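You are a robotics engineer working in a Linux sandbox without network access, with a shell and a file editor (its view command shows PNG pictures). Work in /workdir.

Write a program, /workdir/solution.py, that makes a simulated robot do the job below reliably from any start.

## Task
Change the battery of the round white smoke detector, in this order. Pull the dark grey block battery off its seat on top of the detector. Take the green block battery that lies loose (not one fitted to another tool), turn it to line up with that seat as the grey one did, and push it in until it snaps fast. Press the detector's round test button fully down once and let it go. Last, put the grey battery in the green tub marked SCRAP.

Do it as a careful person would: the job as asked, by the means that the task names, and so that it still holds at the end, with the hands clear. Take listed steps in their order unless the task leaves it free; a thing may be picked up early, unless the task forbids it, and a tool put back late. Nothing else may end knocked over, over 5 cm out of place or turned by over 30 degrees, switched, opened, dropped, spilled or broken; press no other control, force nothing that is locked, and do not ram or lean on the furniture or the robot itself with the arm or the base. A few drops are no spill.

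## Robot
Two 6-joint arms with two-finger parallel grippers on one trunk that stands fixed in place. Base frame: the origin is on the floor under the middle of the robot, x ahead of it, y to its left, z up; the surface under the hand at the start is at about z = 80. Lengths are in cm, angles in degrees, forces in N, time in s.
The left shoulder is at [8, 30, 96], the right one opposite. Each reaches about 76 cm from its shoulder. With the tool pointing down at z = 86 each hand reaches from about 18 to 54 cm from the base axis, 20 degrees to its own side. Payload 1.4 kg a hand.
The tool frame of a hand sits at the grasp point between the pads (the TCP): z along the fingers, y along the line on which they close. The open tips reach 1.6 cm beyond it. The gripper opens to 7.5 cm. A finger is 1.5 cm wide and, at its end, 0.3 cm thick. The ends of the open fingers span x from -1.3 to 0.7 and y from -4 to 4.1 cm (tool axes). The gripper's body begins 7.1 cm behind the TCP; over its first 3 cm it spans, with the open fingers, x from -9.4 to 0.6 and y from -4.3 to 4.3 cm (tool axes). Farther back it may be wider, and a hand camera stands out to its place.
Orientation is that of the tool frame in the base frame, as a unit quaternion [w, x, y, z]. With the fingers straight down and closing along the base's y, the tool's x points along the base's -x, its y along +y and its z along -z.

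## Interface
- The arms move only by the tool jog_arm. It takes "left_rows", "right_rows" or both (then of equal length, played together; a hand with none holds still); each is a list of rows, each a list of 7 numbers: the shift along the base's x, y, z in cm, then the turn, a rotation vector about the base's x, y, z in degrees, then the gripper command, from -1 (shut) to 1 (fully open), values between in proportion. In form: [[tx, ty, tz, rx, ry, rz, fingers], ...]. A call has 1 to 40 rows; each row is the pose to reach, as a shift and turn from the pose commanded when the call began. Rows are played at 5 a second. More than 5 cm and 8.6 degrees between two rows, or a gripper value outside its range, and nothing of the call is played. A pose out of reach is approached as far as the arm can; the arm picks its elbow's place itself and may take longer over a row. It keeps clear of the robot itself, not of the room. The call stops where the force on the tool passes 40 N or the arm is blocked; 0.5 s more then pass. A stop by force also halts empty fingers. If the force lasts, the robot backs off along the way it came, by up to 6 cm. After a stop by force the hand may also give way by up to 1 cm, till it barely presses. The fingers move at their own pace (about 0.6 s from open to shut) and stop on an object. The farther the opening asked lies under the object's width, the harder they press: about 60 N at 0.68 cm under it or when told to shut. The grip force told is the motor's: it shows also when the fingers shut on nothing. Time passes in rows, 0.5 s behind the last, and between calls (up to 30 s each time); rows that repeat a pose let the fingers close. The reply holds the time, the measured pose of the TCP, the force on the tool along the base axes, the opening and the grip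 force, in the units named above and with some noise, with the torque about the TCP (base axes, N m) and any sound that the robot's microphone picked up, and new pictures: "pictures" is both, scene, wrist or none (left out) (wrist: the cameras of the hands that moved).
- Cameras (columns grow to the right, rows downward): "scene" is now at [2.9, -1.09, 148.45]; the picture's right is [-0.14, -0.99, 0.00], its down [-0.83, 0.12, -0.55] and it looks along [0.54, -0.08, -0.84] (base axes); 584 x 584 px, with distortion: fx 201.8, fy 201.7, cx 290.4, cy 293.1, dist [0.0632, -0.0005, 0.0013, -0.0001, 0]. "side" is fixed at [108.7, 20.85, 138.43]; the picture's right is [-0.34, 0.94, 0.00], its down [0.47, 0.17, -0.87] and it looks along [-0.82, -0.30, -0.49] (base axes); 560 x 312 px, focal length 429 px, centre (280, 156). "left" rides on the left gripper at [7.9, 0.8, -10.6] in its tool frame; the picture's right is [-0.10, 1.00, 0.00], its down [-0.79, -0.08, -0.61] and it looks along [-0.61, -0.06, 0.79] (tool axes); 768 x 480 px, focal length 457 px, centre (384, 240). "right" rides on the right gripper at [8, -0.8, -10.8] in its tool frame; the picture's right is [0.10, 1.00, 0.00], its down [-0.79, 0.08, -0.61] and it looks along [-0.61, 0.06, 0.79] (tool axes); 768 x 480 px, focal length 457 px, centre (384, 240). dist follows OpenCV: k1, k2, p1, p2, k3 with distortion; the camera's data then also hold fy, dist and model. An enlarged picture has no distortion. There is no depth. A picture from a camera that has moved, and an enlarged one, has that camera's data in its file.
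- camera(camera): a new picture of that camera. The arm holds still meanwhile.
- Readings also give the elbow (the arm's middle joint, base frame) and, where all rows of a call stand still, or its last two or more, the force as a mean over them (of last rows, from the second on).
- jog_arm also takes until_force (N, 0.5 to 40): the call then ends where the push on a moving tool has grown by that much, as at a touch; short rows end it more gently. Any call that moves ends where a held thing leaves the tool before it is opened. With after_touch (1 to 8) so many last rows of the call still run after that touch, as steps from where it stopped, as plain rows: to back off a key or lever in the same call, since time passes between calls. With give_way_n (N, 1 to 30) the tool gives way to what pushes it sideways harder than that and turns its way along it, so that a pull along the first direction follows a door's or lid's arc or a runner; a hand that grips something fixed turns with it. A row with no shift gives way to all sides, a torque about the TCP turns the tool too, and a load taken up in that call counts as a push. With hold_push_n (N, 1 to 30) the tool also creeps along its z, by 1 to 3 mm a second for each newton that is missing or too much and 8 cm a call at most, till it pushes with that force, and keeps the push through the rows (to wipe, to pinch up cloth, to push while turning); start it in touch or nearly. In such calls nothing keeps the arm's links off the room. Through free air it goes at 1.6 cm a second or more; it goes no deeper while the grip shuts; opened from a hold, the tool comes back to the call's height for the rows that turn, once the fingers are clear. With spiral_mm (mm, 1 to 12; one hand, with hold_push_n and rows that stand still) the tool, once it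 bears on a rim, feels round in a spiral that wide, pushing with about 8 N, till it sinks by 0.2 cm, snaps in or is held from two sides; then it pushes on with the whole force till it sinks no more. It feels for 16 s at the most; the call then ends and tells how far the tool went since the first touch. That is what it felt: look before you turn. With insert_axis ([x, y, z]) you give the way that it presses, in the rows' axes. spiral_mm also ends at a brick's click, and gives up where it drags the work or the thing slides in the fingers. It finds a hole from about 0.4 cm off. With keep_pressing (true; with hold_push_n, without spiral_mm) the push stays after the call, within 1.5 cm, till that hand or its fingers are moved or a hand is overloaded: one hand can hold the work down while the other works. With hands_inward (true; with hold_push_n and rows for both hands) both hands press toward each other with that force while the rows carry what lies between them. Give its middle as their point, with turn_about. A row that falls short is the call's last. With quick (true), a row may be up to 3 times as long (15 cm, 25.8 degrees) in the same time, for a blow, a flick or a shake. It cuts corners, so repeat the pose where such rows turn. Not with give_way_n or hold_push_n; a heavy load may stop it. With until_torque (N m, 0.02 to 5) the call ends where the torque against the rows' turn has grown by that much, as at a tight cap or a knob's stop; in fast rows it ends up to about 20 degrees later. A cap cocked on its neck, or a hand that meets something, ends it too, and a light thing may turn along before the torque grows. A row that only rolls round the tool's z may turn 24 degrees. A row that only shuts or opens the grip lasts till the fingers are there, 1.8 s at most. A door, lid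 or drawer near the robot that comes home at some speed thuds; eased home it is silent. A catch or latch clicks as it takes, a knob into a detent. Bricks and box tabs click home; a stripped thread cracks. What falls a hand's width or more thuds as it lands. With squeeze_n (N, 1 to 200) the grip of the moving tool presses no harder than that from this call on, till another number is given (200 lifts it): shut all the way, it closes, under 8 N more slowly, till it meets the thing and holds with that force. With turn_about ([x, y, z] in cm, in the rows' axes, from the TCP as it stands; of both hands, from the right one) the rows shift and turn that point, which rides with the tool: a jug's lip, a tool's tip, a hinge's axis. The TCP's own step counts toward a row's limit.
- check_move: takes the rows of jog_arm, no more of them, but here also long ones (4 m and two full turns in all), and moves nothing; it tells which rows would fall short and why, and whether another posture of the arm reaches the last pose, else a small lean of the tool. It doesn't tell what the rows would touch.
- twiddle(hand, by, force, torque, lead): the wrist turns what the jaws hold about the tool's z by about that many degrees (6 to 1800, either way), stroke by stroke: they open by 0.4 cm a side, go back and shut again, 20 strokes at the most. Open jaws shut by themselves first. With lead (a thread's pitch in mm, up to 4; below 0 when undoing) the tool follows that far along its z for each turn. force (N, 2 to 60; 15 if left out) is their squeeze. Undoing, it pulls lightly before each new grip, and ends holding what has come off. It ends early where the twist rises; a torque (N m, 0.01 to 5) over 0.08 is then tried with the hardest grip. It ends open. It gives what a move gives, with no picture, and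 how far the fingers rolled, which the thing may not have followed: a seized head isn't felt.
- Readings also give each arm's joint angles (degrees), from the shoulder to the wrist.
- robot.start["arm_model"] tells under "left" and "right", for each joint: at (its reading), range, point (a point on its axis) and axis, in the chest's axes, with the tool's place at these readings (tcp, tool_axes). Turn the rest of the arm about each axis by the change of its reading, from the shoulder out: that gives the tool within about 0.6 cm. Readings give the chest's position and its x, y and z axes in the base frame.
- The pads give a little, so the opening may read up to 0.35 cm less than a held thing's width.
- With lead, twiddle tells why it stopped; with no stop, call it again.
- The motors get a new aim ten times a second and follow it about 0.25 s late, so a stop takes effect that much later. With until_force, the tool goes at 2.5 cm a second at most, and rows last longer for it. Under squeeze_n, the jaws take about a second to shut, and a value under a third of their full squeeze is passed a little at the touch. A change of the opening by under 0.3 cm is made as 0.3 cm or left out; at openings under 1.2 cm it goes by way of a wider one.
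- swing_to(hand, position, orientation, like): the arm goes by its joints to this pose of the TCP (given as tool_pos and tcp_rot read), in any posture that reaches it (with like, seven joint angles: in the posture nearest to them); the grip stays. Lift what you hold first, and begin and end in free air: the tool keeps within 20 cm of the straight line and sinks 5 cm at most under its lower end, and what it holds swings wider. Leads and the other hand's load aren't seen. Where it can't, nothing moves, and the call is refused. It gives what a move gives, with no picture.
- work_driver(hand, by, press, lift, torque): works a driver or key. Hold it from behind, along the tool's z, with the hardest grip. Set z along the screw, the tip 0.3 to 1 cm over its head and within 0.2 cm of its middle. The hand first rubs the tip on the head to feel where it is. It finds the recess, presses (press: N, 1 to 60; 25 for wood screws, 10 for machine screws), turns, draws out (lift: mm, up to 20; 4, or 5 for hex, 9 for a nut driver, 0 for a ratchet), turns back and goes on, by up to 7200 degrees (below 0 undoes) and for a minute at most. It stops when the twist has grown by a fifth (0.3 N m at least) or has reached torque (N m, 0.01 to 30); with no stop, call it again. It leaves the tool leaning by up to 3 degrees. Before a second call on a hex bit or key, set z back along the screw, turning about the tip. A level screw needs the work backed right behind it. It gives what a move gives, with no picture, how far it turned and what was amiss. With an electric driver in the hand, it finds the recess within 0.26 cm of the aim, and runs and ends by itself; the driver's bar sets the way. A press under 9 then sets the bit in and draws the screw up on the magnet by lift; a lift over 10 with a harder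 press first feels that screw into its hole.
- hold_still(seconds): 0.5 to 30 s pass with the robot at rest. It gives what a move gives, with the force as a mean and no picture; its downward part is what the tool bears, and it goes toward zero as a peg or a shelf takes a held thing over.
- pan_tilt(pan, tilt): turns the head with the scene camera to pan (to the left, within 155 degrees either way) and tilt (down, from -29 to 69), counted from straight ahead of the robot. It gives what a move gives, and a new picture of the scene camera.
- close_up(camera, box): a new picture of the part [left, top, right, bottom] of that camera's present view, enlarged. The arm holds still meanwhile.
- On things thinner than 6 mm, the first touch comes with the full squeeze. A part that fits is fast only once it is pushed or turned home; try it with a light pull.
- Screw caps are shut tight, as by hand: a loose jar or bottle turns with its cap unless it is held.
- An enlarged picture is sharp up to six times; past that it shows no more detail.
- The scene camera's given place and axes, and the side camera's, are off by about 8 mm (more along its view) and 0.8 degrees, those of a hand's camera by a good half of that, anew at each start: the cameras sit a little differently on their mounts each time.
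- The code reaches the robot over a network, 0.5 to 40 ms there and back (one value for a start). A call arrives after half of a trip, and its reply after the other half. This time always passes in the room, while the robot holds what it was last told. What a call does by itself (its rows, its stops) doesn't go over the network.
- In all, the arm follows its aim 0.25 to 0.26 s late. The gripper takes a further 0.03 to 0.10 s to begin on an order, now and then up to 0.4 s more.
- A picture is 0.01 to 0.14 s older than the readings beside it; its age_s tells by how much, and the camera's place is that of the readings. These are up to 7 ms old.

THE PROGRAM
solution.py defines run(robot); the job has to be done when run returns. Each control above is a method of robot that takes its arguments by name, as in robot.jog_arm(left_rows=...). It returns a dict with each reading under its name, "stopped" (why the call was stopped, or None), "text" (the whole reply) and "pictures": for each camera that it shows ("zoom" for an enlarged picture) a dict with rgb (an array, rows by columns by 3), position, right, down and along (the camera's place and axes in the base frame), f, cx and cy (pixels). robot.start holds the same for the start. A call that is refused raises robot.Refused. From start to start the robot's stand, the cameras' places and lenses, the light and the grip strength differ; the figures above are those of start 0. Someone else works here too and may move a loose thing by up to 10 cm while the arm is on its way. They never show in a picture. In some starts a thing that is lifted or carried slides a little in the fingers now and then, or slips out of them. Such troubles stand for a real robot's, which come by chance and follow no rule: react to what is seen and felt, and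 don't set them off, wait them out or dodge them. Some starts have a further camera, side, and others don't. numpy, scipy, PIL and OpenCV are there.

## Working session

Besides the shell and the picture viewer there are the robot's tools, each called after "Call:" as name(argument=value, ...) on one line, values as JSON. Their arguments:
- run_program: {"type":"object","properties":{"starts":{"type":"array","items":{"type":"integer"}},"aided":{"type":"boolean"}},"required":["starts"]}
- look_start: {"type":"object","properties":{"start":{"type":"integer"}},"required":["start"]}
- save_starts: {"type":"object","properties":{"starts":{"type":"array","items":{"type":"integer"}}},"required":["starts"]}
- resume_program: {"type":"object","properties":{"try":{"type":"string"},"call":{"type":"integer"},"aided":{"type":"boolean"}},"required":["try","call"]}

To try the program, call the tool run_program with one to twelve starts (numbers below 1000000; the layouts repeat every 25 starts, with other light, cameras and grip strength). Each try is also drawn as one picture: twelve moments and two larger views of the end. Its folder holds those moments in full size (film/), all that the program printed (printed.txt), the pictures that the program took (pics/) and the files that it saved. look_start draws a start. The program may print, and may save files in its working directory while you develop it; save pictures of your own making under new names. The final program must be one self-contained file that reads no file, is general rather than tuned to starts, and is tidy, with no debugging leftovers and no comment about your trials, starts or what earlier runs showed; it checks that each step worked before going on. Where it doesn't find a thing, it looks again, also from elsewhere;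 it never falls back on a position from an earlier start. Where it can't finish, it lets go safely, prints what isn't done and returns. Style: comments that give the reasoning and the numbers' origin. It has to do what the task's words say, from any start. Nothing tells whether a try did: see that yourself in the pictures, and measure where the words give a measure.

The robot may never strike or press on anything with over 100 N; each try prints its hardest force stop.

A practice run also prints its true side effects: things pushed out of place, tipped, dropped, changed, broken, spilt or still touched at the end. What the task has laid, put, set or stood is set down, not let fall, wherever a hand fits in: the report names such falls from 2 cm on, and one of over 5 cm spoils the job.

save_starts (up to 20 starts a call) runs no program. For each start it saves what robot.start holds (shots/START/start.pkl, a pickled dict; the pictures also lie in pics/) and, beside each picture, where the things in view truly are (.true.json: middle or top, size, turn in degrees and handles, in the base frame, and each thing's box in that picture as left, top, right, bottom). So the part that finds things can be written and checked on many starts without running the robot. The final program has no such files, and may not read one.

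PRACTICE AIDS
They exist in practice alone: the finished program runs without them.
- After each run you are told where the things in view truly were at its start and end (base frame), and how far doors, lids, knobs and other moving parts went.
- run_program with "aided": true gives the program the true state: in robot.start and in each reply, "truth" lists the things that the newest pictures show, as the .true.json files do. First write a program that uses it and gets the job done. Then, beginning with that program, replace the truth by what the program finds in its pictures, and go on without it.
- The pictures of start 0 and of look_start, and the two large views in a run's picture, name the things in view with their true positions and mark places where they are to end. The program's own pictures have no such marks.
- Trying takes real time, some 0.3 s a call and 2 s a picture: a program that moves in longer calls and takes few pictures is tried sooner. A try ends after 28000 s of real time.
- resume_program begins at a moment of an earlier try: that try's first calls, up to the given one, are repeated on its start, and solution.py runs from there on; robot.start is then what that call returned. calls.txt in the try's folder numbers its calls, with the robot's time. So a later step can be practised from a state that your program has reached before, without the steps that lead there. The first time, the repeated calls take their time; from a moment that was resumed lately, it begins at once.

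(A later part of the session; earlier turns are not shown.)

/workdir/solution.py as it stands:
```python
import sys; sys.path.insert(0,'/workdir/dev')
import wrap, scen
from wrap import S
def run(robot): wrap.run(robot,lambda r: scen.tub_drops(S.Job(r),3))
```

```bash
cd /workdir; sed -n 1290,1720p dev/sol.py
```

```text
    def carry(self, arm, battery):
        """Bring the held battery over a pose: low, in case it slips, and not over the button."""
        now = arm.load()
        step = (battery - now) * [1, 1, 0, 1, 1, 1]
        length = np.linalg.norm(step[:3]) + 1e-9
        along = step[:3] / length
        beside = np.cross(UP, along) * np.sign(along[1])       # the side toward the robot
        to_button = self.scene[DETECTOR].points(BUTTON) - now.p
        path = [now, now + step]
        if 0 < to_button @ along < length and abs(to_button @ beside) < 3.7:
            shares = np.clip((to_button @ along + np.array([-2.5, 2.5])) / length, 0, 1)
            shift = (to_button @ beside + 3.7) * beside
            path[1:1] = [(now + share * step).shifted(shift) for share in shares]
        swept = np.concatenate([(start + share * (end - start)).points(corners(BATTERY))
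                                for start, end in zip(path, path[1:])
                                for share in np.linspace(0, 1, 16)])
        # It may slide down by 1.5 cm in the fingers; the tub would be dragged along unfelt.
        clear = 3.0 if self.scene.in_tub(now.p) or self.scene.in_tub(battery.p) else 1.5
        lift = max(BENCH + clear - swept[:, 2].min(), 0)
        while self.scene.gap(swept + lift * UP, arm.held) < clear:
            lift += 0.2
        for waypoint in path[0 if lift > 0.3 else 1:-1]:
            arm.via(arm.holding(waypoint.raised(lift)), 1.5)
        arm.go(arm.holding(path[-1].raised(lift)))

    def release(self, arm):
        """Open the fingers where they are, and lift them clear."""
        resting = arm.pose()
        self.scene[arm.held], arm.held = squared(arm.load(), UP), None
        arm.command(arm.reading().raised(-0.2))        # or the hand would drop as it lets go
        arm.fingers(min(arm.width() + PLAY, OPEN))
        arm.via(resting.raised(3), 1.0)

    def set_down(self, arm, battery):
        arm.touch_down(arm.holding(battery), doubt=1.5)
        self.release(arm)

    def disorder(self, battery):
        """How far the green battery lies from fitting; each roll that it needs outweighs any turn.

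        The left hand swings farthest when it faces right, and then brings the left side up.
        """
        ahead, _, top = squared(battery, UP).R.T
        if top[2] > 0.5:
            return between(ahead, self.scene.seat().R[:, 0])
        if top[2] > -0.5:
            return 200 + between(top, LEFT)
        return 400 + min(between(ahead, AHEAD), between(ahead, -AHEAD))

    def turnings(self, thing, battery, tool):
        """How a grasp may turn a battery before letting go of it, each with a cost in degrees.

        The hand can also swing the green one by 70 degrees about the pads, from where it tips
        onto its next face; but not so far as to stand it on end.
        """
        flat = squared(battery, UP)
        pivot = flat.R @ battery.R.T @ tool.R[:, 1]
        for roll in (0, 70, -70) if thing is NEW and flat.R[2, 2] < 0.5 else (0,):
            swing = turn(roll * pivot)
            too_low = between(swing @ tool.R[:, 2], -UP) > 47          # its bulk meets the bench
            if too_low or roll and abs((swing @ flat.R)[2, 0]) > 0.5:
                continue
            for yaw in range(-150, 151, 15):
                turned = Pose(R=turn(yaw * UP) @ swing @ flat.R)
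                if abs(bearing(tool) + yaw) < 120:             # the wrist turns no farther
                    yield 0.1 * abs(yaw) + (self.disorder(turned) if thing is NEW else 0), turned

    def free_place(self, arm, thing, grasp, turned):
        """Where this arm can lay a battery so turned, for the arm that needs it next; or None."""
        detector = self.scene[DETECTOR].p
        # The grey one waits between detector and tub, the green one where the left arm is freest.
        taker, liked = (self.right, (-5, -10, 0)) if thing is OLD else (self.left, (-8, 14, 0))
        points = [np.array([self.front + x, detector[1] + y, BENCH])
                  for x in range(0, 10, 3) for y in range(-16, 21, 3)]
        for point in sorted(points, key=lambda point: apart(point, detector + liked)):
            place = turned.shifted(point + extent(turned, UP) * UP)
            rest = squared(place, UP)
            if (self.scene.gap(point, thing) > 4.4
                    and self.room(arm, thing, place, place @ grasp.inverse()) > 4
                    and self.way_to_take(taker, thing, rest, handiest=4)):
                return place
        return None

    def move_aside(self, thing):
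        """Lay a battery on free bench; it is picked up first unless a hand holds it already."""
        holder = next((arm for arm in self.arms if arm.held), None)
        if holder:
            battery, grips = holder.load(), [(holder, None, holder.pose())]
        elif self.scene.in_tub(self.scene[thing].p):
            return self.pry_clear(thing)
        else:
            battery = self.scene[thing]
            grips = [(arm, way, grasp_on(battery, way))
                     for arm in self.arms for way in ways_round(battery)]
            grips = [grip for grip in grips if self.room(grip[0], thing, battery, grip[2]) > 2]
        plans = [(cost + 0.5 * rank, arm, way, tool.inverse() @ battery, turned)
                 for rank, (arm, way, tool) in enumerate(grips)
                 for cost, turned in self.turnings(thing, battery, tool)]
        for _, arm, way, grasp, turned in sorted(plans, key=lambda plan: plan[0]):
            place = self.free_place(arm, thing, grasp, turned)
            if place:
                break
        else:
            if holder:
                raise Setback(f"there is no room to lay {thing.name} aside")
            return self.drag_clear(thing)
        if way:
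            self.pick(arm, thing, way)
        self.carry(arm, place)
        self.set_down(arm, place)

    def drag_plan(self, thing):
        """An arm, the axes of its hand, and a shift that takes a battery to where it is freer."""
        def room(arm, axes, shift):
            stages = (battery.shifted(share * shift) for share in (0, 0.5, 1))
            return min(self.room(arm, thing, stage, on_top_of(stage, axes), 4, DRAG_FORCE)
                       for stage in stages)

        def merit(shift):                      # away from other things, and toward the robot
            return min(scene.gap(battery.p + shift, thing), 6) - 0.4 * shift[0]

        scene, battery = self.scene, self.scene[thing]
        body = battery.points(corners(BATTERY))
        body = np.linspace(body[:, None], body, 5).reshape(-1, 3)
        shifts = [length * turn(yaw * UP) @ AHEAD for yaw in range(0, 360, 30) for length in (3, 5)]
        for shift in sorted(shifts, key=merit, reverse=True):
            gaps = [scene.gap(body + share * shift, thing) for share in np.linspace(0, 1, 8)]
            if battery.p[0] + shift[0] > self.front and min(gaps) > min(gaps[0], 1) - 0.1:
                plan = roomiest([(arm, turn(yaw * UP) @ pitched(pitch), shift)
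                                 for pitch in (25, 35, 45) for yaw in (0, -20, 20, -40, 40, -60, 60)
                                 for arm in (self.right, self.left)], lambda plan: room(*plan))
                if plan:
                    return plan
        raise Setback(f"{thing.name} lies where the fingers cannot get at it")

    def bear_on(self, arm, thing, axes):
        """Press the shut finger tips on a battery's top; gives the reading at the touch."""
        self.come_over(arm, thing, lambda battery: on_top_of(battery, axes), 0.0)
        arm.touch_down(on_top_of(self.scene[thing], axes), doubt=0.3)
        anchor = arm.reading()
        arm.push(anchor, DRAG_FORCE)
        return anchor

    def drag_clear(self, thing):
        """Slide a battery that lies too near something, or too far off, over the bench."""
        arm, axes, shift = self.drag_plan(thing)
        anchor = self.bear_on(arm, thing, axes)
        # The arm gives about 2 cm before the battery begins to slide.
        arm.push(anchor.shifted(shift + 2 * unit(shift)), DRAG_FORCE, 0.5)
        arm.push(arm.reading(), 0)
        self.scene[thing] = self.scene[thing].shifted(shift)

    def pry_plan(self, thing):
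        """The axes of the right hand, leaning away from the wall that a battery lies nearest."""
        arm, tub, battery = self.right, self.scene[SCRAP], self.scene[thing]
        spot = tub.local(battery.p)[:2]
        walls = [np.sign(spot[k]) * tub.R[:, k] for k in np.argsort(INSIDE[:2] - np.abs(spot))]
        options = [turn(TAPER * np.cross(wall, UP)) @ turn(yaw * UP)
                   @ np.c_[np.cross(wall, UP), wall, UP] @ pitched(pitch)
                   for wall in walls for yaw in (0, 180, 25, -25, 155, -155)
                   for pitch in (25, 10, 35, 0, 45)]
        return reachable(options, lambda axes: self.room(
            arm, thing, battery, on_top_of(battery, axes), RIM_LIFT, DRAG_FORCE))

    def pry_clear(self, thing):
        """Slide a battery away from the tub's wall by opening the fingers on its top.

        A drag would take the light tub along. So the lower finger draws the battery while the
        upper one holds the wall back.
        """
        arm = self.right
        self.bear_on(arm, thing, self.pry_plan(thing))
        arm.fingers(5.5)
        arm.push(arm.reading().raised(0.5), 0)
        arm.fingers(3.5)                       # or it would rub on the wall as it rises

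    def take(self, arm, thing, suitable_way):
        """Pick a battery up, after laying it anew for as long as no grasp suits its next use."""
        for _ in range(6):                     # after a tumble it may need two rolls and two turns
            way = suitable_way()
            if way:
                return self.pick(arm, thing, way)
            self.move_aside(thing)
            self.survey()
        raise Setback(f"{thing.name} cannot be laid to suit the {arm.name} hand")

    # Step 1: the old battery comes off

    def pin_detector(self):
        """Press the shut right fingers on the detector's top, clear of button and battery.

        They lean by 45 degrees to come in from the right, under and beside the left hand.
        """
        arm = self.right
        self.retire(self.left)
        self.first_look(arm)
        pins = [by_tip(np.array([-3.3, -0.5, TOP + 0.2]),
                       turn(45 * turn(azimuth * UP) @ -LEFT) @ turn(yaw * UP) @ DOWN)
                for azimuth, yaw in ((72, -5), (60, -5), (85, 5), (50, -15))]
        pin = reachable(pins, lambda pin: arm.margin(self.scene[DETECTOR] @ pin, PIN_FORCE))
        arm.opening = 0.0
        arm.go((self.scene[DETECTOR] @ pin).raised(5))
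        arm.go((self.scene[DETECTOR] @ pin).raised(2), 1.5)
        self.see_detector(arm)
        arm.touch_down(self.scene[DETECTOR] @ pin)
        anchor = arm.reading()
        arm.push(anchor, PIN_FORCE)
        return anchor

    def pull_off(self, thing):
        """Pull a battery off the seat; it ends in the left hand, 2 cm over it."""
        arm, scene = self.left, self.scene
        in_detector = scene[DETECTOR].inverse() @ scene[thing]
        way = reachable([Way(1, sign, pitch) for pitch in (25, 30, 35, 40, 15) for sign in (1, -1)],
                        lambda way: arm.margin(grasp_on(scene[thing], way), lift=3))
        pinned = self.pin_detector()
        self.first_look(arm)
        scene[thing] = scene[DETECTOR] @ in_detector
        self.approach(arm, thing, way)
        self.close_on(arm, thing, way)
        anchor, start = arm.reading(), arm.pose()
        self.link.sounds.clear()
        for pull in range(4, 17, 2):           # by small steps, as the hand leaps when it gives
            arm.push(anchor, -pull)
            if self.link.heard("pop") or arm.pose().p[2] > start.p[2] + 2:
                break
        else:
            raise Setback(f"{thing.name} does not come off")
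        arm.go(start.raised(2.0))
        self.right.push(pinned, 0)
        self.right.via(self.right.pose().shifted((-1, -3, 4)))
        self.retire(self.right)
        self.right.aligned = False             # its readings were set right for a slanting hand

    def take_off_old(self):
        if self.scene.on_seat(OLD):
            self.pull_off(OLD)
        if self.left.held or apart(self.scene[OLD].p, self.scene[DETECTOR].p) < RADIUS + 2:
            self.move_aside(OLD)

    # Step 2: the new battery goes on

    def way_to_fit(self):
        """A grasp that takes the green battery as it lies and also pushes it home; or None."""
        arm, battery, seat = self.left, self.scene[NEW], self.scene.seat()
        if between(battery.R[:, 2], UP) > 10:
            return None
        return roomiest(
            [Way(1, sign, pitch) for pitch in (HANDY, 30, 15, 40) for sign in (1, -1)],
            lambda way: min(self.room(arm, NEW, battery, grasp_on(battery, way)),
                            arm.margin(grasp_on(seat, way), SNAP_FORCE, lift=2)))

    def miss(self, arm):
        """How the held battery lies against the seat, from close-ups of both."""
        arm.see_load()
        body = corners(np.array([RADIUS, RADIUS, TOP / 2])) + TOP / 2 * UP
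        self.see_detector(arm, self.scene[DETECTOR].points(body))
        return arm.load() - self.scene.seat()

    def push_home(self, arm):
        """Line the held battery up just over the seat, which grips within 4 mm, and push.

        The camera judges least well along its view, so further tries shift that way; first
        ahead, as a push draws the hand back a little.
        """
        def over_seat(height):
            ahead = (0, 0.15, 0, -0.15)[pushes % 4]
            return arm.holding(self.scene.seat().shifted((ahead, 0, height)))

        self.miss(arm)
        pushes = 0
        for _ in range(9):
            arm.settle(over_seat(0.8), 0.1, 0.5)
            if self.miss(arm)[2] < 0.1 and pushes:             # the detector has come up with it
                return arm.touch_down(arm.holding(self.scene.seat()))
            arm.settle(over_seat(0.55), 0.08, 0.5)
            arm.go(over_seat(0.1), 0.3)
            miss = self.miss(arm)
            if np.linalg.norm(miss[:2]) < 0.3 + 0.05 * pushes and np.linalg.norm(miss[3:]) < 2.5:
                anchor, pushes = arm.reading(), pushes + 1
                self.link.sounds.clear()
                arm.push(anchor, SNAP_FORCE + pushes - 1)
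                arm.push(anchor, 1)
                if self.link.heard("snap"):
                    return None
        raise Setback("the green battery does not snap fast")

    def is_fitted(self):
        askew = np.linalg.norm((self.scene[NEW] - self.scene.seat())[3:])
        return self.snapped and self.scene.on_seat(NEW) and askew < 6

    def fit_new(self):
        arm = self.left
        if self.is_fitted():
            return
        self.take_off_old()
        if self.snapped and self.scene.on_seat(NEW):
            self.pull_off(NEW)
        else:
            self.take(arm, NEW, self.way_to_fit)
        self.snapped = False
        self.carry(arm, self.scene.seat())
        self.push_home(arm)
        self.snapped = True
        self.release(arm)
        self.see_detector(arm)
        self.scene[NEW] = self.scene.seat()
        self.see_battery(arm, NEW, NEAR, 1.5)
        if not self.is_fitted():
            raise Setback("the green battery does not sit in line with the seat")

    # Step 3: the test button

    def press_button(self):
        """One stroke from well above: the button is light, so any correction near it is a press."""
        arm, scene = self.left, self.scene
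        if self.pressed:
            return

        def on_button(axes):
            return touching(scene[DETECTOR].points(BUTTON), axes)

        def is_down():
            self.see_detector(arm)
            tip = arm.pose().points(FINGER[3]) - scene[DETECTOR].points(BUTTON)
            return np.linalg.norm(tip[:2]) < 0.8 and tip[2] < -0.25    # it travels 4 mm

        self.call_up(arm)
        axes = reachable([turn(yaw * UP) @ pitched(pitch)
                          for yaw in (0, -20, 20, -40) for pitch in (25, 32, 40)],
                         lambda axes: arm.margin(on_button(axes), BUTTON_FORCE, lift=2))
        self.travel(arm, on_button(axes).shifted((-3, 0, 4.5)))
        self.see_detector(arm)
        arm.opening = 0.0
        arm.via(on_button(axes).raised(2.5))
        self.link.sounds.clear()
        try:
            arm.settle(on_button(axes).raised(1.7), 0.2)
            arm.go(on_button(axes), 0.5)
            anchor = arm.reading()
            for force in (BUTTON_FORCE, 1.5 * BUTTON_FORCE):
                arm.push(anchor, force)
                self.pressed = self.link.heard("click") or is_down()
                if self.pressed:
                    break
            arm.push(anchor, 0)                # or the slanting aim would drag the detector along
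            arm.via(on_button(axes).raised(4), 1.5)
        finally:
            self.pressed |= self.link.heard("click")           # whatever else, never a second time
        if not self.pressed:
            raise Setback("the button did not go down")

    # Step 4: the old battery goes in the tub

    def scrap_old(self):
        arm, scene = self.right, self.scene
        self.scrapped &= scene.in_tub(scene[OLD].p)
        if self.scrapped:
            return
        # One that has slipped into the tub is taken up again too, to be set down properly.
        self.take(arm, OLD, lambda: self.way_to_take(arm, OLD, scene[OLD]))
        # In the tub's axes, on the middle of its floor. A lower camera would meet the rim.
        poses = [Pose(R=turn(yaw * UP) @ pitched(HANDY) @ arm.grasp.R)
                 for yaw in (0, 20, -20, 45, -45, 90, -90)]
        lying = reachable([pose.raised(TUB_FLOOR - TUB[2] + extent(pose, UP)) for pose in poses],
                          lambda pose: arm.margin(arm.holding(scene[SCRAP] @ pose), lift=RIM_LIFT))
        self.carry(arm, scene[SCRAP] @ lying.shifted(AHEAD))
        view = self.see_tub(arm)
        fingers = arm.holding(lying).points(both_fingers(arm.width() + PLAY))
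        place = scene[SCRAP] @ lying.shifted(scene.free_floor(view, lying, fingers))
        over = arm.holding(place.raised(8.5))
        arm.via(over, 2)
        self.set_down(arm, place)
        self.scrapped = True
        arm.via(over)
        arm.via(Pose(over.p + (-3, 0, 2), pitched(10)))        # from here the camera sees that spot
        if scene.grey_in_tub(self.see_tub(arm)) is None:
            raise Setback("the grey battery does not show in the tub")

    # The whole

    def let_go(self):
        """Take any push off, and put a held battery back where it came from."""
        for arm in self.arms:
            if np.linalg.norm(arm.aim.p - arm.reading().p) > 1.5:
                arm.command(arm.reading())
        for arm in self.arms:
            if not arm.held:
                if arm.opening == 0 and arm.width() > 1:
                    arm.fingers(min(arm.width() + PLAY, OPEN))
            elif np.linalg.norm(self.scene[arm.held].p - arm.load().p) < 0.5:
                self.release(arm)
            else:
                self.carry(arm, self.scene[arm.held])
                self.set_down(arm, self.scene[arm.held])

    def work(self):
        steps = [("pull off the grey battery", self.take_off_old),
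                 ("snap in the green battery", self.fit_new),
                 ("press the test button", self.press_button),
                 ("put the grey battery in the tub", self.scrap_old)]
        surveyed, setbacks = False, 0
        while steps and setbacks < SETBACKS:
            try:
                self.let_go()
                if not surveyed:
                    self.survey()
                    surveyed = True
                steps[0][1]()
                print("done:", steps.pop(0)[0])
            except (Setback, ValueError, cv2.error) as setback:    # the last two: a useless picture
                print("setback:", setback)
                surveyed, setbacks = surveyed and isinstance(setback, Surprise), setbacks + 1
        try:
            self.let_go()
            for arm in self.arms:
                self.retire(arm)
        except Setback as setback:
            print("setback:", setback)
        for name, _ in steps:
            print("NOT DONE:", name)


def run(robot):
    Job(robot).work()
```

```bash
cd /workdir; cp dev/sol.py dev/sol_v8.py; cp dev/sol.py solution.py
```

```text
(no output)
```

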